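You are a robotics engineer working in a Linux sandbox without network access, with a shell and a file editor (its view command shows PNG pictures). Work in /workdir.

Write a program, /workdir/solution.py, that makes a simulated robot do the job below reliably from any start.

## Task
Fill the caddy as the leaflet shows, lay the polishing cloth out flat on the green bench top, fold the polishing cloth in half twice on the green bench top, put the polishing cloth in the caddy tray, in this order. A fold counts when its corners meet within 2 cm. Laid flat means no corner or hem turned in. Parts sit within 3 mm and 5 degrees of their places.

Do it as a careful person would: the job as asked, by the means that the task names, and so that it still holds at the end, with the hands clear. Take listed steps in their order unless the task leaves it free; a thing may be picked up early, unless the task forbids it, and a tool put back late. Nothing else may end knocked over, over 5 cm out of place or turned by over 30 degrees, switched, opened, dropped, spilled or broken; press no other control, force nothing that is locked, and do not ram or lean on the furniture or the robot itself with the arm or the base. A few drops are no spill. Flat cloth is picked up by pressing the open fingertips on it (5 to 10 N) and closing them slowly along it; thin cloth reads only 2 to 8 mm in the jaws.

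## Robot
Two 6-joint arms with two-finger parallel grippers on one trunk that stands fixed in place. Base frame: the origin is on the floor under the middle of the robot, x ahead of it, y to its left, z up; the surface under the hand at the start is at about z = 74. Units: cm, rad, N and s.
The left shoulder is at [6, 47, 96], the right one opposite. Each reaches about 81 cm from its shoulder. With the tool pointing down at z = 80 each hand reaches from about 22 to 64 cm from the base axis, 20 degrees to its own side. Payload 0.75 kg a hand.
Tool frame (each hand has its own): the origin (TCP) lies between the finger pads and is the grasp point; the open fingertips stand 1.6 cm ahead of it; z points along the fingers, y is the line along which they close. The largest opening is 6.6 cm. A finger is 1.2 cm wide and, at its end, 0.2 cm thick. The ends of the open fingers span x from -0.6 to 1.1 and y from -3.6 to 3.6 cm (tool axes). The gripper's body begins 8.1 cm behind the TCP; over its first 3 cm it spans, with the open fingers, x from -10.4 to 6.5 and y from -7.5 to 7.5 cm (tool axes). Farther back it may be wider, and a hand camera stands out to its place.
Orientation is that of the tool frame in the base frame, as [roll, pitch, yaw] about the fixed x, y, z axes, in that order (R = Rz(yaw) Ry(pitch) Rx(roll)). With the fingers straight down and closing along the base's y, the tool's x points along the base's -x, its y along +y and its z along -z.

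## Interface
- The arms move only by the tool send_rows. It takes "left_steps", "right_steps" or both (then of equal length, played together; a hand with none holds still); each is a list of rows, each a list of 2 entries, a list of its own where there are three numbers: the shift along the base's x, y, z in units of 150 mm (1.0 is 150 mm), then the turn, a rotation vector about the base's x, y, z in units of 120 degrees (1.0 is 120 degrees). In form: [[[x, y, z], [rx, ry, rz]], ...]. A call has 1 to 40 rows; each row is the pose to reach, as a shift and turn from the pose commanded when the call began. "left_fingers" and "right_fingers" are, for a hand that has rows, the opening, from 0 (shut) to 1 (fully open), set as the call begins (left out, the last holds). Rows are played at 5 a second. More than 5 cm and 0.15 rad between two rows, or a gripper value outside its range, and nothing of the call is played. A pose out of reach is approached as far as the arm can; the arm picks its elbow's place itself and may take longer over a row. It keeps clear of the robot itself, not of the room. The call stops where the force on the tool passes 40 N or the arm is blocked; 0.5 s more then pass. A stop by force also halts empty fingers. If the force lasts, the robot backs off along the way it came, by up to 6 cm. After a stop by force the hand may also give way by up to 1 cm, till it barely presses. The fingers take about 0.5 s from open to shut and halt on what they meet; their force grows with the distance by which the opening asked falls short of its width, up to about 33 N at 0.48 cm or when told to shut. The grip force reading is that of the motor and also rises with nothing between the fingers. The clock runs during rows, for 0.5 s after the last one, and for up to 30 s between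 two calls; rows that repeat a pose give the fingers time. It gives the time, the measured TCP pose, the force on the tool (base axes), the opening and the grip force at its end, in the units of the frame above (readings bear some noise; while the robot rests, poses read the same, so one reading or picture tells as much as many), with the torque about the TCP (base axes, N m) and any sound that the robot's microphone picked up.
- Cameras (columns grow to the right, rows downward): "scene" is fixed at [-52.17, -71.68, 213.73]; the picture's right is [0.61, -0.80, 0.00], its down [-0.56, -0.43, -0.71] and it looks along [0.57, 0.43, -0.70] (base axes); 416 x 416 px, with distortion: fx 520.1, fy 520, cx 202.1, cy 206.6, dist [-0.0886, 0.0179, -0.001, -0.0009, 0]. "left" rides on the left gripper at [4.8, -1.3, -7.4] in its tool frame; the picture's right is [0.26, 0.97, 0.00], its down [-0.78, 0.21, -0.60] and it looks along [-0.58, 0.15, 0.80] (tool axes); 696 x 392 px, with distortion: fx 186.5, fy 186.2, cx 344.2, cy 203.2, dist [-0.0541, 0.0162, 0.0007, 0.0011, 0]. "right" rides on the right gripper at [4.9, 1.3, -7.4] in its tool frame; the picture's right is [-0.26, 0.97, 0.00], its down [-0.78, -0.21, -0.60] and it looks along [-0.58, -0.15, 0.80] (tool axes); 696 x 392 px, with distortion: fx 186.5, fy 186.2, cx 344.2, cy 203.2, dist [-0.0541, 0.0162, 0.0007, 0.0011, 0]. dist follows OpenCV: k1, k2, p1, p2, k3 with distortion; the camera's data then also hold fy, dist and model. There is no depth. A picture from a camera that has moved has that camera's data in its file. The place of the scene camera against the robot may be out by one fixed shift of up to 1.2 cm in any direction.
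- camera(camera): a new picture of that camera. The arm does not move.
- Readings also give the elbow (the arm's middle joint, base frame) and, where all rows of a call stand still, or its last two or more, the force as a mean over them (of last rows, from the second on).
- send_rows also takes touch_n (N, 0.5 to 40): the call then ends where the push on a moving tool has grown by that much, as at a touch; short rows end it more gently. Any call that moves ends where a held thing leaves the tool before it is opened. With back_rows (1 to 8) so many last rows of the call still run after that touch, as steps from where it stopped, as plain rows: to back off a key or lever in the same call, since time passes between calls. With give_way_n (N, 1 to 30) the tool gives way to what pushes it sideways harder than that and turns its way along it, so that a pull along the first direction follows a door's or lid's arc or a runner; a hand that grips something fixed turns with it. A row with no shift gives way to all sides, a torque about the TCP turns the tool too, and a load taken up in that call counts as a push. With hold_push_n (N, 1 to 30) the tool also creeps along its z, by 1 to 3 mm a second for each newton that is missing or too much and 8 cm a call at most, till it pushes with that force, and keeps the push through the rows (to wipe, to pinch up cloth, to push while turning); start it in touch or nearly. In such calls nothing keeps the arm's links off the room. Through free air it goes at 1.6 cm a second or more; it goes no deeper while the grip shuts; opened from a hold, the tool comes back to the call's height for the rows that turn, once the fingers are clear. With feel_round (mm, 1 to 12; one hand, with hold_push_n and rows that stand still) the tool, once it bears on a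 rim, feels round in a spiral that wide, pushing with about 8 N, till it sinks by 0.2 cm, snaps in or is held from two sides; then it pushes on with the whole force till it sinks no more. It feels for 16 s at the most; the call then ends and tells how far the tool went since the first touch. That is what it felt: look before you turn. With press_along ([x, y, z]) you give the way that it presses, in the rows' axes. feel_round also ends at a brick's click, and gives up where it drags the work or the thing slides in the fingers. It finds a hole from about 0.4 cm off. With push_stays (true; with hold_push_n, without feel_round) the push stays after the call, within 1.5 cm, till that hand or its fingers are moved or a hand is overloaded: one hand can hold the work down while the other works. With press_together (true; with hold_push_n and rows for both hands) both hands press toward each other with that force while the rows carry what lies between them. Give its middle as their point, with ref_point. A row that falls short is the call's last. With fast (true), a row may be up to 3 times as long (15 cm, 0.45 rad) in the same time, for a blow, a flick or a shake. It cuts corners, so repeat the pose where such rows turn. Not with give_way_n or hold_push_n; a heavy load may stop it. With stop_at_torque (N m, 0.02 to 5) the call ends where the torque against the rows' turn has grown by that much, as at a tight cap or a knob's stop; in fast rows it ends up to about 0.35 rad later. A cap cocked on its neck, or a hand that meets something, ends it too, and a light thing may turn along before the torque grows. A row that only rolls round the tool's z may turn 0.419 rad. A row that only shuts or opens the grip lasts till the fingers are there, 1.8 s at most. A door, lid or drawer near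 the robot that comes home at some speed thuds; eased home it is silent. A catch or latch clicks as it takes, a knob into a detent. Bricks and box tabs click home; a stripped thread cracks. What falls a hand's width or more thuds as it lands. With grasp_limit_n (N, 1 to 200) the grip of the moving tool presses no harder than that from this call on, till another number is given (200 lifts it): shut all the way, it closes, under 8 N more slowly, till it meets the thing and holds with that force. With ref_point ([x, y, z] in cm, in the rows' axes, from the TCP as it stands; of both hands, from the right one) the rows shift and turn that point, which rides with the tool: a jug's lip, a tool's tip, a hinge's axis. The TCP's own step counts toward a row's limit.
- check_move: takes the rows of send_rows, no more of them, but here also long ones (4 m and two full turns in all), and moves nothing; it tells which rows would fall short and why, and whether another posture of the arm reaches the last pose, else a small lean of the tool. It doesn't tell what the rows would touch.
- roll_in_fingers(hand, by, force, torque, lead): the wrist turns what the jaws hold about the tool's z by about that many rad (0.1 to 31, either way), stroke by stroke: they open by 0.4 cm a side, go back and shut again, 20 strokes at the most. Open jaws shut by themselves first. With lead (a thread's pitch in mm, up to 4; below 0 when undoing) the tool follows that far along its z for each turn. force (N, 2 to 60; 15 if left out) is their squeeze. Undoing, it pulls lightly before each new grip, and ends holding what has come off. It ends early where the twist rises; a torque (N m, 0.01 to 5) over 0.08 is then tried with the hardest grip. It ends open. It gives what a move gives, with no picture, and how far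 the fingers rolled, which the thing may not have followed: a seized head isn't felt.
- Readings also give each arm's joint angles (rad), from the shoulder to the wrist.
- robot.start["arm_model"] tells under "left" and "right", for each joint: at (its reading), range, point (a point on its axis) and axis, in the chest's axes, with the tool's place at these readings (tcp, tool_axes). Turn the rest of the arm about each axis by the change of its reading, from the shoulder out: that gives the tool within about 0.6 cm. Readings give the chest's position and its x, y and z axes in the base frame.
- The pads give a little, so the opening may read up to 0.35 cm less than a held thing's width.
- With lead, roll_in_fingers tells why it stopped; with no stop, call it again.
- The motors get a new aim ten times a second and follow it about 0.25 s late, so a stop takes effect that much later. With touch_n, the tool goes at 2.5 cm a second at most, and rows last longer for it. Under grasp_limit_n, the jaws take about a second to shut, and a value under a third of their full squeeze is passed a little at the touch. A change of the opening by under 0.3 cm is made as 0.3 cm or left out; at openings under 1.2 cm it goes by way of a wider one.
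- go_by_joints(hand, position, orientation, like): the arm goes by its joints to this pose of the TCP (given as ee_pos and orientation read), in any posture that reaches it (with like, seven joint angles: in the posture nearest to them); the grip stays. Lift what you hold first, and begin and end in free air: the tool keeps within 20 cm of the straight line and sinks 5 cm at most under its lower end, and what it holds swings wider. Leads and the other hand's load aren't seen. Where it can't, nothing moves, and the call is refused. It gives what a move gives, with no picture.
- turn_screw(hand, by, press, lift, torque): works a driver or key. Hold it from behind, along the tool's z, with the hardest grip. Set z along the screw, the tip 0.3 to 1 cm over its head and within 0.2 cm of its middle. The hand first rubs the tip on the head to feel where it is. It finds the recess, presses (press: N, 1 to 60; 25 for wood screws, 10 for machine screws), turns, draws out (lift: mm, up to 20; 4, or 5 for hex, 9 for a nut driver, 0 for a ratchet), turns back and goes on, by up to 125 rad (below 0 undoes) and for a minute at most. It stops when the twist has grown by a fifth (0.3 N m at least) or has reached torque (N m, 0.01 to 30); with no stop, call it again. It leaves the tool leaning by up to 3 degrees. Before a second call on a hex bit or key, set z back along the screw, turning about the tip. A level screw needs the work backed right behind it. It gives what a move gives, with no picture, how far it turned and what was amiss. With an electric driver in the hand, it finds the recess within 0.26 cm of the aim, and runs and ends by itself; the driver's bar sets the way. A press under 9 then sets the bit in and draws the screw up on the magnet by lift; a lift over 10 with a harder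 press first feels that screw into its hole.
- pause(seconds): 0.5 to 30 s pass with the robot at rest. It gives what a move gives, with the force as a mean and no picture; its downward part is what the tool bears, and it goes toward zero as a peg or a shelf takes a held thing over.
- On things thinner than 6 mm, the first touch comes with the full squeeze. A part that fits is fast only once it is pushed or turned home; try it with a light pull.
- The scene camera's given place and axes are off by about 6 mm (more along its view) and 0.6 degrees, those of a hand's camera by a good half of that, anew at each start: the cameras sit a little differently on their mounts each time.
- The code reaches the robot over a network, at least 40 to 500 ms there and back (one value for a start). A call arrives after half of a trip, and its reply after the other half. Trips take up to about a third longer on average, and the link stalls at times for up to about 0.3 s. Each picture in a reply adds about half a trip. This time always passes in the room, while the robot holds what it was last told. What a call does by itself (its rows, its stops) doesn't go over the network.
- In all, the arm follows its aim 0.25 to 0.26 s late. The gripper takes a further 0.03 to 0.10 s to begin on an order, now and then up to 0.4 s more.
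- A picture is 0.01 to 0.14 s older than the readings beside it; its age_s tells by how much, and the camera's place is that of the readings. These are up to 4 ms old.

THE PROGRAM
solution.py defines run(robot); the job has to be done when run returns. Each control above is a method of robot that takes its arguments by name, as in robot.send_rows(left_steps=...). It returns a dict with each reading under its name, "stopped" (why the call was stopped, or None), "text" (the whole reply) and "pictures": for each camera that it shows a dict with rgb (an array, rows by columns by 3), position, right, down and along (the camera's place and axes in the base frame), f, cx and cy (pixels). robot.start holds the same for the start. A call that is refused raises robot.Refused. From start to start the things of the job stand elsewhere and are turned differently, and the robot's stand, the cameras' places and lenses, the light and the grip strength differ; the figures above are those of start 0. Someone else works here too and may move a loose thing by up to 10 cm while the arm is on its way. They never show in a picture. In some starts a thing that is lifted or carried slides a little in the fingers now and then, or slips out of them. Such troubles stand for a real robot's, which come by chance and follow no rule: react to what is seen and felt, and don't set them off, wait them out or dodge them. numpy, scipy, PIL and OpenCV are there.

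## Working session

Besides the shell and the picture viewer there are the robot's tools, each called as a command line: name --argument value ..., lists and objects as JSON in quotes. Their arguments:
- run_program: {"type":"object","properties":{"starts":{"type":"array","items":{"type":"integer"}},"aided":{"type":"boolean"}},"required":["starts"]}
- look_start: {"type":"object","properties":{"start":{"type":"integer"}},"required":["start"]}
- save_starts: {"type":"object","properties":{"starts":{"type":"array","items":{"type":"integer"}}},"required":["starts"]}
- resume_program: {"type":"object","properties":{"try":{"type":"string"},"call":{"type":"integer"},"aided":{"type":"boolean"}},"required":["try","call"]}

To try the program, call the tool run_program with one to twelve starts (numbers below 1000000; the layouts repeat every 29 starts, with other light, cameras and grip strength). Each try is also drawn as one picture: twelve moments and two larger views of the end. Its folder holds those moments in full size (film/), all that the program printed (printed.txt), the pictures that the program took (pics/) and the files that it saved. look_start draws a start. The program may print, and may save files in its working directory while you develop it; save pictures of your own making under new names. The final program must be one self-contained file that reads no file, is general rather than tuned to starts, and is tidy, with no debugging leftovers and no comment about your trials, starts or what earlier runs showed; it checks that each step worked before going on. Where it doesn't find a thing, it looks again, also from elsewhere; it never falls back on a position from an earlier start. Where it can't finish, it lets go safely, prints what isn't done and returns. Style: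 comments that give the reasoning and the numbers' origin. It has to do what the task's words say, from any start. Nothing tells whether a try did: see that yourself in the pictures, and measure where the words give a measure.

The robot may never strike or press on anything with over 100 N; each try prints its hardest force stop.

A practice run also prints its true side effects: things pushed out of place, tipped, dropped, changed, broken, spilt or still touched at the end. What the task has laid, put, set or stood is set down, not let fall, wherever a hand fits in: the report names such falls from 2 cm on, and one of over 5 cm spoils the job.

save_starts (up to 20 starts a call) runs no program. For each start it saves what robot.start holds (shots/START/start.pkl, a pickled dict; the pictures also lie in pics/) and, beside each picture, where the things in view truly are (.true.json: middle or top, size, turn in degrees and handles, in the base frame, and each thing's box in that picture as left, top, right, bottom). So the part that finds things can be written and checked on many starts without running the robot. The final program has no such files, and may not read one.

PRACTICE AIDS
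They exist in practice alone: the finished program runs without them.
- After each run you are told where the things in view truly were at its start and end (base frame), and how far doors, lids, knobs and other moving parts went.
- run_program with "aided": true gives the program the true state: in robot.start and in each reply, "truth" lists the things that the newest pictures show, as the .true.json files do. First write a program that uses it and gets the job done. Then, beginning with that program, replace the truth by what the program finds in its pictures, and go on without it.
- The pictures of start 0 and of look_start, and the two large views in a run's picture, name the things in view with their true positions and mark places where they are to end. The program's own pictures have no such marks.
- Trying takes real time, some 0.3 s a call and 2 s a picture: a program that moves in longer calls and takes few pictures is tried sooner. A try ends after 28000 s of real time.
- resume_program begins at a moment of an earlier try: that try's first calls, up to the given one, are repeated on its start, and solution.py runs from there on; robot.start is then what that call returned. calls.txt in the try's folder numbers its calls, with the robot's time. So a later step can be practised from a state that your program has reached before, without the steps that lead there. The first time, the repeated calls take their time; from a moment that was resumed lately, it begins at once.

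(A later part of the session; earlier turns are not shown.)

```bash
cd /workdir; ls; cat src/l_fold.py
```

```text
__pycache__
b2.sh
build.sh
old
pics
runs
shots
solution.py
src
start0
tmp


# ---------------------------------------------------------------- folding the cloth

LEAN = 0.45                           # outward, it keeps the hands apart as they hold the strip's end
BESIDE = 3.2                          # how far from the strip's free corners the right hand holds it
DIP = 0.16                            # sets one fingertip a centimetre below the other
NARROWEST = 3.7                       # with narrower jaws at the bench's edge, the hand would touch the robot
SKEW = 16                             # degrees by which the strip points to the right
STEEP = ((0.15, 1.0), (1, 3.0))       # a release that tips a standing end over without dragging it


def has_shape(outline, length, width, slack):
    """Whether the outline is that of the cloth folded to this length and width.

    Layers that lie 2 cm apart make the outline 1 to 2 cm larger; a fold's bulge takes up some.
    """
    corners, gap = outline.quadrangle()
    excess = norm(corners - np.roll(corners, 1, 0)) - [length, width, length, width]
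    return gap < 1.3 + slack and excess.min() > -1.3 - slack and np.all(excess < np.add([1.3, 0.9] * 2, slack))


def shows_cloth(view, points):
    """The share of the points in sight where the view shows the cloth."""
    pixels = view.project(points, spread=3.0)
    free = sample(view.free, pixels) > 0.99
    return (free & (sample(yellow(view).astype(np.float32), pixels) > 0.5)).sum() / max(free.sum(), 1)


class Folding(Spreading):
    """Folds the spread cloth twice and lays it in the tray."""

    def __init__(self, work):
        super().__init__(work)
        self.tries = 0                # of the step at hand

    def run(self):
        """Take the steps in turn. Each needs the cloth in shape; where it isn't, it is spread anew."""
        steps = [(self.fold_once, None), (self.fold_again, (SIDE, SIDE / 2)), (self.put_in_tray, (SIDE / 2, SIDE / 2))]
        outline = self.look("heap")
        for start in range(4):
            outline = self.spread(outline, anew=start > 0)
            say("FLAT", self.rig.robot.n, self.rig.robot.t)
            stage, self.tries = 0, 0
            # What a fresh start hasn't made better is held to a looser measure.
            while self.tries < 3 and (has_shape(outline, *steps[stage][1], 0.2 * start) if stage else self.lies_flat(outline)):
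                try:
                    last = steps[stage][0].__name__  # say(
                    steps[stage][0](outline)
                    stage, self.tries = stage + 1, 0
                except Trouble as trouble:
                    say("TROUBLE", last, trouble); last = "trouble"
                    self.tries += 1
                    self.let_go()
                    if stage == 2:
                        self.clear_tray()
                if stage == len(steps):
                    return
                outline = self.look(last)
        raise Trouble("the cloth didn't keep its shape as it was folded")

    def sighted(self, pinch, outline, ends):
        """The pinch, moved to where the hand's own camera shows its side of the cloth to be."""
        if not np.isfinite(self.rate(pinch)):
            raise Trouble(f"the {pinch.arm.name} hand can't reach the cloth's side")
        view = self.hover(pinch, 8)
        shifts, fits = zip(*(outline.shift_in(view, end, 13.0) for end in ends))
        aside = outline.shift_in(view, pinch.tip, 6.0)[0] @ pinch.inward
        say("  sighted", pinch.arm.name, self.rig.robot.n, shifts[0][:2], shifts[1][:2], aside, fits, pinch.spot, np.degrees(pinch.tilt))
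        if fits[1] < 0.5 or norm(shifts[1]) > 2:
            raise Trouble("the cloth is not where it was")
        line = unit(ends[1] - ends[0])
        return pinch.moved(pinch.tip + line * (np.mean(shifts, axis=0) @ line) + pinch.inward * aside)

    def take_sides(self, outline, pinches):
        """Make a pinch on the left and on the right side at once, so that neither drags the cloth."""
        corners = outline.quadrangle()[0]
        pinches = [self.sighted(pinches[i], outline, corners[[i, 3 - i]]) for i in (1, 0)][::-1]
        empty = pinches
        for bias in BIASES:
            if self.pinch_up(*empty, bias=bias):
                return pinches
            empty = [pinch for pinch in pinches if not self.holds(pinch.arm)]
            for pinch in empty:
                self.rig.jaws(pinch.arm, pinch.opening)
        raise Trouble("the cloth's sides couldn't be pinched up")

    def fold_once(self, outline):
        """Fold to a strip along x, with the fold on the left.

        Lifted by the middles of two hems, the halves hang side by side and are drawn out on each other.
        """
        corners = outline.quadrangle()[0]
        middles = [far + unit(near - far) * SIDE / 2 for near, far in (corners[[0, 3]], corners[[1, 2]])]
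        line = unit(middles[1] - middles[0])
        left, right = self.take_sides(outline, [
            Pinch(arm, middle, line * arm.side, middle + line * arm.side * 1.4, heading(line), WIDE)
            for arm, middle in zip(self.rig.arms, middles)])
        # It is laid askew, so that its free near corners come to the bench's edge and its fold doesn't.
        line, way = toward(-SKEW), toward(-90 - SKEW)
        ends = [[self.scene.front + 4.4, -1.0, BENCH_Z] + way * WIDE / 2 + line * (1.4 + along)
                for along in (0, norm(right.spot - left.spot) + 0.3)]
        self.lay([glide(end, way, (SIDE - WIDE) / 2, 3) + [end + 0.9 * UP] for end in ends], [heading(line)] * 2)
        self.release({arm: -3 * way for arm in self.rig.arms})
        self.near = (ends[0] + ends[1]) / 2 + 6 * way

    def end_at(self, arm, outline, line, aside):
        """The point of the strip's near end that lies so far aside from the hand's own corner."""
        inward = np.cross(line, UP) * arm.side
        corner = outline.quadrangle()[0][int(arm is self.right)]
        # The corner itself is rounded, so the end is measured a little way from it.
        abreast = outline.points[np.abs((outline.points - corner) @ inward - max(aside, 1.8)) < 0.8]
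        return corner + inward * aside + line * ((abreast - corner) @ line).min()

    def over_edge(self, hem, x):
        """The right hand with its outer fingertip at x, below the bench's top, and its inner one on the strip."""
        # Square to the edge but for 5 degrees, which keep the wrist within its range.
        scoop = Pinch(self.right, hem, AHEAD, np.r_[x + MAX_OPENING / 2, hem[1] + 0.2, 0], -1.48, MAX_OPENING, DIP, 0.1)
        scoop.pose = lifted(scoop.pose, 0.2 - MAX_OPENING * DIP)
        return scoop

    def draw_hems(self, scoop, stroke):
        """Bear on the strip, draw it along by the stroke, and raise the outer fingertip over the bench's edge."""
        arm = self.right
        self.touch_down([scoop])
        self.press([scoop], 1, 3)
        say("  down", tipz(scoop), true_cloth(self))
        # The outer fingertip ends on the bench's front, and the hand swings outward for the rest.
        inner = tips_of(arm.pose)[0] + arm.width / 2
        opening = max(inner - stroke - self.scene.front, NARROWEST)
        swing = max(tips_of(arm.pose)[0] - self.scene.front - opening / 2 + V["extra"], 0)
        self.press([scoop], opening / MAX_OPENING, 4, slide=swing / 3, dips=[-swing / 30])
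        for _ in range(3):
            say("   drawing", stroke, opening, swing, tipz(scoop), arm.grip, true_cloth(self))
            if arm.width < opening + 0.25:
                break
            self.press([scoop], opening / MAX_OPENING, 3, slide=0.25)
        self.rig.look(arm)  # say(
        # Pressed on the bench's front, the fingertip would catch there. So it backs off as it rises:
        # by what the arm has given way, and a little more.
        spot = at_height(tips_of(arm.pose), BENCH_Z + V["rise"]) - V["back"] * AHEAD
        upright = rot_of(np.cross(UP, scoop.across) * 0.11) @ scoop.pose[1]
        self.lines({arm: [on_tips(spot, upright)]}, 4, hold=2, opening={arm: max(arm.width, opening)})
        say("  risen", tipz(scoop), true_cloth(self)); self.rig.look(arm)

    def take_corners(self, outline, line):
        """Scoop up both layers beside their corners, at the bench's edge.

        On the bench, a fingertip rides over the lower hem and a pinch takes the top layer alone.
        But a fingertip that bears on the strip draws both layers along. So the inner one draws their
        hems against the outer one, which stands before the bench and then rises from under them.
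        """
        arm, seen = self.right, self.end_at(self.right, outline, line, BESIDE)
        hem = seen
        for _ in range(5):
            view = self.hover(self.over_edge(hem, self.scene.front - 0.7), 5.5)
            self.see_front([view])
            shift, fit = outline.shift_in(view, seen, 4.5, hem - seen)
            hem, front = seen + shift, self.scene.front
            say("  end", self.rig.robot.n, hem[:2], fit, front, true_cloth(self))
            if fit < 0.5 or not -0.7 < hem[0] - front < MAX_OPENING - 1.5:
                raise Trouble("the strip's end is not at the bench's edge")
            x = min(front - 0.7, hem[0] - 0.4)
            # The last stroke goes on well beyond the finger, as the lower hem may lie back a little.
            if hem[0] - front < 0.9:
                self.draw_hems(self.over_edge(hem, x), hem[0] - front + V["more"])
                break
            self.draw_hems(self.over_edge(hem, x), hem[0] - front - 0.2)
            hem = np.r_[max(hem[0] - 2.3, front + 0.2), hem[1:]]
        # The hand rises a little as it shuts, or its inner fingertip would draw the top layer into a pleat.
        pose = arm.goal
        for opening, rise in V["steps"]:
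            self.lines({arm: [lifted(pose, rise)]}, 4, hold=1, opening={arm: opening})
            say("   rising", tips_of(arm.pose), arm.width, true_cloth(self)); self.rig.look(arm)
        self.rig.shut(arm)
        say("  shut", tips_of(arm.pose), arm.width, self.rig.robot.t, true_cloth(self)); self.rig.look(arm)
        # Lowered and drawn aside, the end lies straight again and the left hand has room.
        self.rig.move(arm, (pose[0] + [0, -0.5, 1.2], pose[1]), speed=6, hold=1)
        say("  down", arm.width, true_cloth(self)); self.rig.look(arm)
        if not self.holds(arm):
            raise Trouble("the strip's corners couldn't be scooped up")

    def take_fold(self, outline, line, shift):
        """The left hand scoops up the near end of the strip's fold, whose bulge keeps it off the bench."""
        seen = self.end_at(self.left, outline, line, 0.8)
        end = seen + shift
        scoop = Pinch(self.left, end, AHEAD, end + AHEAD * (WIDE / 2 - 0.65), np.pi / 2, WIDE, 0.17, LEAN)
        view = self.hover(scoop)
        self.see_front([view])
        shift, fit = outline.shift_in(view, seen - np.cross(UP, line), 4.0, shift)
        end = seen + shift
        say("  fold end", self.rig.robot.n, shift[:2], fit, end)
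        if fit < 0.5 or end[0] < self.scene.front - 0.7:
            raise Trouble("the left hand can't reach the strip's end")
        # Its outer fingertip has to stand on the bench, if need be on the cloth: beside it, it would catch.
        scoop = scoop.moved(end + AHEAD * max(self.scene.front + 1.1 - end[0], 0))
        self.touch_down([scoop])
        self.press([scoop], 1, 5)
        # Between the steps the hand sinks, which keeps its outer fingertip down.
        for opening in (3.5, 2.5, 1.5):
            self.press([scoop], opening / WIDE, 2, sink=0.12)
            if self.left.width > opening + 0.45 and self.left.grip > 8:
                raise Trouble("the left hand's fingertip has caught")
        self.press([scoop], 0, 3)
        say("  shut", tipz(scoop), true_cloth(self)); self.rig.look(self.left)
        return scoop.hold

    def fold_again(self, outline):
        """Turn the strip's near end over onto its far one, to a square with that fold toward the robot."""
        corners = outline.quadrangle()[0]
        line = unit(corners[2:].sum(0) - corners[:2].sum(0))
        across = np.cross(UP, line)
        self.take_corners(outline, line)
        drawn = min(self.scene.front - 2.4 - corners[1, 0], 0) * AHEAD            # the whole strip has followed
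        place = at_height(tips_of(self.right.pose), BENCH_Z)
        holders = {self.right: 0.0}

        def lead(spots, turn, speed, hold=1, lean=LEAN):
            self.carry({arm: [(spot + flat(turn + np.pi / 2) * aside, turn + arm.side * np.pi / 2) for spot in np.array(spots)]
                        for arm, aside in holders.items()}, speed, hold, lean)

        try:
            holders = {self.left: (self.take_fold(outline, line, drawn) - place) @ across, **holders}
            lead([place + 2 * line + 6 * UP], heading(line), 7)
            bared = np.array([place + line * x + across * y for x in (0, 0.5, 1) for y in np.arange(1, 6, 0.5)])
            share = shows_cloth(self.rig.look(self.right), bared)
            say("  lifted", self.rig.robot.n, self.left.width, self.right.width, "stayed", share, holders[self.left], true_cloth(self))
            if share > 0.5:
                raise Trouble("the lower layer stayed on the bench")
        except Trouble:
            # Laid back, the strip can be taken up again.
            if self.left in holders:
                with suppress(Trouble):
                    lead([place + 1.5 * line + 0.8 * UP], heading(line), 7, lean=(LEAN + 0.1, 0.15))
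            else:
                self.release({self.left: -0.3 * AHEAD}, WIDE + 0.5)
            self.release({arm: -line for arm in holders}, 3.0, STEEP)
            raise
        # The far end is out of the left hand's reach, so the strip is drawn nearer first.
        back = place + line * (self.scene.front - 2.6 - place[0])
        lead([back + 3 * line + 8.5 * UP, back + 11.3 * UP], heading(line), 9)
        say("  dragged", true_cloth(self))
        lead([back + 4 * line + 12.5 * UP, back + 9.5 * line + 11.5 * UP], heading(line), 9, 3)
        corner, turn = self.far_end(back + 15 * line, line)
        # Let go, the end reaches 2 cm beyond the jaws; the ridge takes up 0.3 cm of the way to the corners.
        end, upright = corner + rot_z(turn) @ [-2.2, BESIDE - 0.3, 0], (LEAN, V["lean"])
        lead([end - 7 * flat(turn) + 8 * UP, end - 2.5 * flat(turn) + 4 * UP], turn, 7, 2, upright)
        # The rolling fold has pushed the lower half along a little.
        outline = Outline([self.rig.look(self.right)], self.scene)
        points = (outline.points[~outline.hidden] - corner) @ rot_z(turn)
        pushed = points[(np.abs(points[:, 1] - BESIDE - 3) < 2) & (np.abs(points[:, 0] - 0.5) < 2), 0]
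        say("  pushed", self.rig.robot.n, len(pushed), np.median(pushed) if len(pushed) else 0, true_cloth(self))
        end += flat(turn) * (np.median(pushed) if len(pushed) > 5 else 0.5)
        lead([end - 0.7 * flat(turn) + 2 * UP, end + 0.7 * UP], turn, 6, 2, upright)
        say("  laid", end, tips_of(self.right.pose), true_cloth(self)); self.rig.look(self.left); self.rig.look(self.right)
        self.release({arm: 3.5 * flat(turn) for arm in self.rig.arms}, WIDE, STEEP)
        say("  released", true_cloth(self))
        self.near = corner + [-8, 8, 0]

    def far_end(self, beyond, line):
        """The right corner of the strip's far end, and that end's turn, as the right hand sees them."""
        outline = Outline([self.rig.look(self.right)], self.scene)
        points = outline.points[~outline.hidden & ((outline.points - beyond) @ line > 0)]
        if len(points) < 40:
            raise Trouble("the strip's far end was not seen")
        left, right = (at_height(points[(points @ flat(heading(line) + way)).argmax()], BENCH_Z) for way in (0.8, -0.8))
        say("  far", self.rig.robot.n, left, right, true_cloth(self))
        return right, np.clip(heading(left - right) - np.pi / 2, heading(line) - 0.13, heading(line) + 0.13)

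    def see_tray(self):
        """A view from above the tray, which also tells where the caddy stands now."""
        self.work.park(self.right)
        view = self.view_of(self.left, in_caddy(self.scene.caddy, (TRAY_X + 2, 0, 0)), 26)
        origin, rot, count = self.work.caddy_in(view, (8, 5, 3, 2.5), (1.0, 0.03))
        say("  caddy", self.rig.robot.n, count, origin[:2] - self.scene.caddy[:2], heading(rot[:, 0]) - self.scene.caddy[2])
        if count >= 35:
            self.scene.move_caddy(np.r_[origin[:2], heading(rot[:, 0])])
        return view, count

    def put_in_tray(self, outline):
        """Scoop up the square by the middle of its left side, and draw it over the caddy's wall."""
        if self.see_tray()[1] < 15:
            self.work.look_again()
        arm, caddy, corners = self.left, self.scene.caddy, outline.quadrangle()[0]
        line, middle = unit(corners[3] - corners[0]), (corners[0] + corners[3]) / 2
        inward = np.cross(line, UP)
        abreast = outline.points[np.abs((outline.points - middle) @ line) < 1.0]
        edge = middle + inward * ((abreast - middle) @ inward).min()
        scoop = Pinch(arm, edge, inward, edge + 1.8 * inward, heading(line), 5.0, 0.25)
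        say("  side", self.rate(scoop), scoop.spot, scoop.tilt)
        if not np.isfinite(self.rate(scoop)):
            raise Trouble("the left hand can't reach the folded cloth")
        shift, fit = outline.shift_in(self.hover(scoop), edge, 6)
        if fit < 0.5:
            raise Trouble("the cloth is not where it was")
        scoop = scoop.moved(edge + inward * (shift @ inward))
        self.touch_down([scoop])
        self.press([scoop], 1, 5)
        # Shoved against them first, the outer fingertip gets all the layers, not the upper ones alone.
        self.press([scoop], 1, 4, slide=-1.0)
        self.press([scoop], 0, 4)
        say("  shut", tipz(scoop), true_cloth(self))
        start = at_height(tips_of(arm.pose), BENCH_Z)
        self.carry({arm: [(start + 2.5 * UP, heading(line))]}, 6, lean=scoop.dip)
        say("  up", arm.width, true_cloth(self)); self.rig.look(arm)
        # Its right side stays on the bench, then on the wall: hanging free, it would fall open.
        wall = -CADDY_HALF[1]
        way = [start + [0, 1, 6]] + [in_caddy(caddy, (TRAY_X, y, z)) for y, z in (
            (wall + 1, 7), (wall + 7, 7), (3, 4.5), (6.3, 2.6), (6.8, 1.8))]
        self.carry({arm: [(spot, caddy[2]) for spot in way]}, 7, lean=0.2)
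        say("  drawn", tips_of(arm.pose), true_cloth(self)); self.rig.look(arm)
        self.release({arm: flat(caddy[2] + np.pi / 2)}, 1.8, ((0.5, 0.4), (1, 1.2)))
        say("  in tray", true_cloth(self))
        outline = self.by_tray()
        reach = np.abs((outline.points - in_caddy(self.scene.caddy, (TRAY_X, 0, 0))) @ rot_z(self.scene.caddy[2]))[:, :2].max()
        # Seen from above, the tray's rim is 10.3 cm from its middle.
        if outline.area < 100 or reach > 11.2 or not has_shape(outline, SIDE / 2, SIDE / 2, 0.8):
            raise Trouble("the cloth doesn't lie folded in the tray")
        self.work.park(arm)

    def by_tray(self):
        """The outline of what lies of the cloth in the tray and round it."""
        view = self.see_tray()[0]
        outline = Outline([view], self.scene, in_tray=True)
        outline.views = [view]; corners, gap = outline.quadrangle(); say("TRAY", self.rig.robot.n, self.rig.robot.t, round(outline.area / SIDE ** 2, 3), norm(corners - np.roll(corners, 1, 0)), round(float(gap), 2), corners[:, :2] - self.scene.caddy[:2], true_cloth(self))
        return outline

    def clear_tray(self):
        """After a mishap: if the cloth lies in the tray or over its wall, lift it back onto the bench."""
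        for bias in BIASES:
            outline = self.by_tray()
            if outline.area < 40 or (outline.points[:, 1] - self.scene.caddy[1]).max() < -CADDY_HALF[1] - 0.5:
                return
            cells = (outline.middle + grid(*[np.arange(-12, 12.1, 0.75)] * 2, 0.0)).reshape(-1, 3)
            room = np.minimum(outline.depth(cells), self.scene.caddy_distance(cells + 4 * UP) - 2)
            spot = cells[room.argmax()]
            floor = CADDY_FLOOR * (spot[1] > self.scene.caddy[1] - CADDY_HALF[1])
            pinch = Pinch(self.left, spot, AHEAD, spot, np.pi / 2, 5.0)
            pinch.pose = lifted(pinch.pose, floor + 0.3)
            self.work.go(self.left, lifted(pinch.pose, 8), opening=pinch.opening)
            self.pinch_up(pinch, bias=bias)
            self.let_go()
        raise Trouble("the cloth couldn't be taken out of the tray again")
V = dict(more=1.9, rise=0.8, back=0.35, lean=0.3, extra=0.3, steps=((3.0, 0.4), (2.2, 0.75), (1.4, 0.95)))  # say(
```

```bash
cd /workdir; cat tmp/r.py; echo ------; cat tmp/e19.py; echo ------; cat tmp/y.py; echo -----; cat tmp/e20.py; echo ----; cat tmp/x.py; cat b2.sh build.sh; wc -l src/*.py; ls runs | tail -5
```

```text
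RUN=int(os.path.basename(os.getcwd())[:3]) if os.path.basename(os.getcwd())[:3].isdigit() else int(os.environ.get('RUN',19))
def resumed(robot,cal,cy):
    robot.start['pictures']={c:robot.camera(camera=c)['pictures'][c] for c in('left','right')}
    w=Workplace(robot)
    for a,(o,m) in zip(w.rig.arms,cal[0]): a.offsets,a.mount=np.array(o),np.array(m); a.goal=a.pose
    w.scene=Scene(w.rig.arms,np.array(cal[1])); w.scene.front=24.8
    robot.frame=(w.scene.caddy.copy(),np.array([44.3,cy,74]),np.eye(3))
    return w,Folding(w)
def grab(F,p,steps=1,scoop=0.0,dip=0.0):
    """pinch with options; returns the spot where the jaws ended"""
    a=p.arm; pose=on_tips(p.spot,rot_of(np.cross(p.across,UP)*dip)@p.pose[1]); pose=lifted(pose,dip*p.opening/2-(.1 if dip else 0))
    F.lines({a:[lifted(pose,1.2)]},9,hold=1); F.rig.settle(a,lifted(pose,1.2),.25,2); F.lines({a:[lifted(pose,-.15)]},4,hold=1,free=False)
    F.press([p],1,5); say('  pressed',tips_of(a.pose)-p.spot,a.force[2])
    for k in range(steps):
        F.press([p],1-(k+1)/steps,3,slide=-scoop*p.opening/2/steps); say('   step',a.width,a.grip,tips_of(a.pose)-p.spot,F.rig.robot.t)
    say('  shut',true_cloth(F)); F.lines({a:[lifted(a.pose,2.5)]},6,hold=1); say('  up',a.width,a.grip,true_cloth(F))
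------
CAL=[[([-0.00255, -0.00234, 0.00928, -0.03808, 0.01309, 0.04958], [-0.08832, 0.22305, -0.02794, -0.00614, -0.00121, -0.00085]), ([0.01649, -0.00275, -0.00483, -0.01813, -0.0139, 0.0219], [0.21473, 0.11439, 0.1387, 0.00138, 0.00067, 0.0002])], [44.1882, 19.6898, 0.0124]]
def main(robot):
    w,F=resumed(robot,CAL,19); seat(w); F.near=F.spot(43,15,0)
    try: experiment(w,F)
    except Abort: pass
def seat(w):
    for b in w.scene.bottles: b.base,b.axis,b.seated=w.scene.hole(b),UP,True
------
def drag(w,F,spot,way,d):
    a=w.right; p=Pinch(a,spot,-way,spot-2*way,heading(way)+np.pi/2,4.,.1); w.go(a,lifted(p.pose,4),opening=4); F.touch_down([p]); F.press([p],1,3)
    for k in range(2): F.press([p],1,4,slide=d/2)
    F.lines({a:[lifted(a.pose,6)]},8); say('drag',true_cloth(F))
def experiment(w,F):
    say(true_cloth(F)); drag(w,F,np.array([57,-13,74.]),toward(-100),8.6); drag(w,F,np.array([37,-13.5,74.]),toward(170),4.4)
    F.near=F.spot(41,15,0); O=F.look('fold1')
    F.fold_again(O); O=F.look('fold2'); say(has_shape(O,SIDE/2,SIDE/2,0))
-----
def seat(w):
    for b in w.scene.bottles: b.base,b.axis,b.seated=w.scene.hole(b),UP,True
def main(robot):
    w=quick(robot); seat(w); F=Folding(w); LIMIT[0]=560
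    V.update(pat=1,**[dict(),dict(squeeze=.6),dict(drag=2.2,to=1.6)][START%3]); say('V',V)
    look=F.look
    def limited(tag):
        O=look(tag)
        if robot.t>760 and tag!='fold_again': raise Abort('late')
        return O
    F.look=limited
    try: F.run(); say('END',robot.n,robot.t,true_cloth(F))
    except (Abort,Trouble) as t: say('ABORT',t)
----
import os
START=int(os.getcwd().split('start')[-1].split('_')[0]) if 'start' in os.getcwd() else 0
D=np.radians
def quick(robot):
    """calibration only"""
    w=Workplace(robot); place=w.find_caddy(); w.scene=Scene(w.rig.arms,place); c=Calibration(w.rig.arms,place)
    w.calibrate(w.left,c); w.park(w.left); w.calibrate(w.right,c); w.scene.front=24.8
    pickle.dump(([(a.offsets,a.mount) for a in w.rig.arms],w.scene.caddy,None,None,24.8),open('cal.pkl','wb'))
    return w
def corners(w,tag=''):
    r=w.rig.robot; t=r.truth('polishing'); c=r.truth('care caddy')['centre']
    C=in_caddy(w.scene.caddy,np.array(t['own_corners'])-[c[0],c[1],74]); say('  T',tag,r.n,round(r.t),C.round(1).tolist(),t['lies_open'],t['top_z']); return C,t
Z=[[[0,0,0],[0,0,0]]]
#!/bin/sh
cat tmp/r.py tmp/e19.py tmp/y.py > tmp/e.py; ./build.sh tmp/e.py
#!/bin/sh
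cat src/[a-z]_*.py src/dbg.py "$1" > solution.py && python3 -m py_compile solution.py && (python3 -m pyflakes solution.py 2>/dev/null | head)
   379 src/a_geom.py
   163 src/b_view.py
   180 src/c_caddy.py
    24 src/cam.py
   339 src/d_bottle.py
    76 src/dbg.py
   146 src/e_scene.py
    37 src/expbase.py
   167 src/f_plan.py
   129 src/g_work.py
   212 src/h_fill.py
   149 src/i_cloth.py
   304 src/j_hands.py
   300 src/k_spread.py
    33 src/kin.py
   344 src/l_fold.py
  2982 total
051_start482
052_start482
053_start482
054_start482
055_start482
```

```bash
cd /workdir; cat tmp/mont.py | head -20; ls runs/055*/pics | tail -30 | tr '\n' ' '; tail -32 runs/055*/log.txt | cut -c1-260
```

```text
import sys,cv2,numpy as np
# mont.py cols scale crop files..
c=int(sys.argv[1]); sc=float(sys.argv[2]); x0,y0,x1,y1=map(int,sys.argv[3].split(',')); ims=[]
for f in sys.argv[4:]:
    im=cv2.imread(f); im=cv2.resize(im,(x1-x0,y1-y0)) if 'scene' in f else im[y0:y1,x0:x1]; im=cv2.resize(im,None,fx=sc,fy=sc,interpolation=cv2.INTER_CUBIC); cv2.putText(im,f.split('start')[-1].replace('/pics','')[:-4],(3,14),0,.5,(255,255,255)); ims.append(im)
ims+=[0*ims[0]]*(-len(ims)%c); cv2.imwrite('/workdir/tmp/v.png',np.vstack([np.hstack(ims[i:i+c]) for i in range(0,len(ims),c)]))
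231_right.json 231_right.png 233_right.json 233_right.png 235_right.json 235_right.png 237_right.json 237_right.png 248_right.json 248_right.png 250_right.json 250_right.png 252_left.json 252_left.png 263_left.json 263_left.png 265_right.json 265_right.png 268_right.json 268_right.png 270_right.json 270_right.png 272_left.json 272_left.png 273_right.json 273_right.png 280_right.json 280_right.png 282_right.json 282_right.png   front 24.4 62.0 0.0 58.53
LOOK fold1 20 390.2 1 0.52 [31.46, 16.03, 32.27, 15.59] 0.9 T[[55.4,-25.1,0.1],[25.7,-14.6,0.1],[25.0,-14.6,0.2],[54.3,-26.0,0.1]] open 0.51 top 75.7
  front 25.05 61.0 0.0 60.89
  end 22 [26.14, -12.32] 0.9300000071525574 25.05 T[[55.4,-25.1,0.1],[25.7,-14.6,0.1],[25.0,-14.6,0.2],[54.3,-26.0,0.1]] open 0.51 top 75.7
  down [-1.31, -0.86, 6.59, 15.7] T[[55.4,-25.1,0.1],[25.8,-14.5,0.1],[25.1,-14.3,0.3],[54.3,-26.0,0.1]] open 0.52 top 75.6
   drawing 0.89 5.35 0.57 [-1.19, -0.63, 5.62, 6.4] 5.1 T[[54.9,-25.0,0.1],[25.1,-14.4,0.1],[24.4,-14.3,0.2],[53.7,-25.9,0.1]] open 0.52 top 75.7
   drawing 0.89 5.35 0.57 [-1.17, -0.66, 5.62, 15.9] 4.9 T[[54.9,-25.0,0.1],[25.1,-14.4,0.1],[24.4,-14.3,0.2],[53.7,-26.0,0.1]] open 0.52 top 75.7
   drawing 0.89 5.35 0.57 [-1.19, -0.65, 5.59, 7.1] 4.2 T[[54.8,-25.0,0.1],[25.1,-14.4,0.1],[24.4,-14.3,0.2],[53.7,-25.9,0.1]] open 0.52 top 75.7
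  risen [-2.17, 0.07, 5.62, 3.1] T[[54.5,-24.8,0.1],[24.7,-14.5,0.1],[23.7,-14.4,0.1],[53.0,-25.8,0.1]] open 0.51 top 75.9
  front 25.1 55.0 0.0 54.87
  end 33 [24.85, -12.12] 0.9100000262260437 25.1 T[[54.5,-24.8,0.1],[24.7,-14.5,0.1],[23.9,-14.4,0.1],[53.1,-25.8,0.1]] open 0.52 top 75.7
  down [-0.28, -0.77, 6.59, 7.4] T[[54.5,-24.8,0.1],[24.8,-14.2,0.1],[24.0,-14.0,0.2],[53.0,-25.9,0.1]] open 0.52 top 75.6
   drawing 1.65 4.29 0.8 [0.12, -0.39, 4.55, 8.5] 9.4 T[[53.1,-24.5,0.1],[24.5,-14.0,0.1],[23.9,-13.5,0.5],[51.6,-25.6,0.1]] open 0.5 top 76.3
   drawing 1.65 4.29 0.8 [0.11, -0.37, 4.51, 10.9] 9.0 T[[53.0,-24.5,0.1],[24.5,-14.0,0.1],[23.9,-13.5,0.5],[51.6,-25.6,0.1]] open 0.5 top 76.4
  risen [-0.68, 0.42, 4.48, -1.3] T[[52.9,-24.5,0.1],[23.6,-13.8,0.5],[23.2,-13.4,1.8],[51.4,-25.5,0.1]] open 0.51 top 76.0
   rising [26.62, -11.34, 74.76] 2.96 T[[52.9,-24.5,0.1],[24.2,-13.6,1.1],[24.2,-13.4,2.3],[51.4,-25.5,0.1]] open 0.5 top 76.3
   rising [26.83, -11.28, 75.56] 2.18 T[[52.9,-24.5,0.1],[24.8,-13.6,2.4],[25.5,-13.3,3.5],[51.4,-25.5,0.1]] open 0.5 top 77.5
   rising [26.64, -11.5, 75.72] 1.37 T[[52.9,-24.5,0.1],[25.0,-13.7,2.5],[26.3,-13.5,3.6],[51.4,-25.5,0.1]] open 0.5 top 77.6
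  shut [26.55, -11.54, 75.82] 0.37 440.4 T[[52.8,-24.5,0.1],[25.2,-13.1,2.3],[25.9,-13.6,3.1],[50.5,-25.8,0.1]] open 0.48 top 77.1
  down 0.37 T[[52.8,-24.5,0.1],[25.4,-13.1,2.4],[26.1,-13.6,3.2],[50.4,-25.9,0.1]] open 0.48 top 77.2
  front 25.1 0.0 0.0 0.0
  fold end 63 [-2.28, 0.0] 0.9300000071525574 [27.62, -0.9, 74.1]
  shut [1.44, 0.13, 0.41, 10.7] T[[52.8,-23.6,0.1],[25.4,-13.1,2.6],[25.7,-13.3,3.2],[50.4,-25.1,0.1]] open 0.46 top 77.2
  lifted 75 0.37 0.33 stayed 0.14 10.89 T[[52.8,-23.6,0.1],[27.0,-13.0,5.8],[27.0,-13.4,6.3],[50.4,-25.1,0.1]] open 0.44 top 80.7
  dragged T[[45.9,-20.7,0.1],[21.6,-12.3,11.2],[21.8,-12.4,11.6],[43.3,-22.0,0.1]] open 0.41 top 87.4
  far 78 [51.27, -7.77, 74.0] [43.37, -21.97, 74.0] T[[45.8,-20.6,0.1],[29.6,-14.7,10.9],[29.6,-15.0,11.3],[43.2,-21.9,0.1]] open 0.31 top 86.5
  pushed 80 16 0.96 T[[45.8,-20.6,0.1],[38.5,-18.7,4.0],[38.6,-18.9,4.4],[43.2,-21.9,0.1]] open 0.25 top 79.1
  laid [43.67, -18.83, 74.0] [43.65, -18.37, 75.33] T[[45.8,-20.6,0.2],[42.0,-18.4,2.0],[41.9,-18.6,2.0],[43.3,-21.9,0.4]] open 0.24 top 77.0
  released T[[46.1,-20.6,0.2],[44.0,-21.0,2.8],[46.0,-23.3,0.9],[43.6,-22.1,0.1]] open 0.28 top 77.4
  front 24.5 120.0 0.0 120.0
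LOOK fold2 91 503.6 2 0.27 [16.72, 16.09, 16.09, 16.92] 2.76 T[[46.1,-20.6,0.2],[44.0,-21.0,2.8],[46.0,-23.3,0.9],[43.6,-22.1,0.1]] open 0.28 top 77.4
False
```

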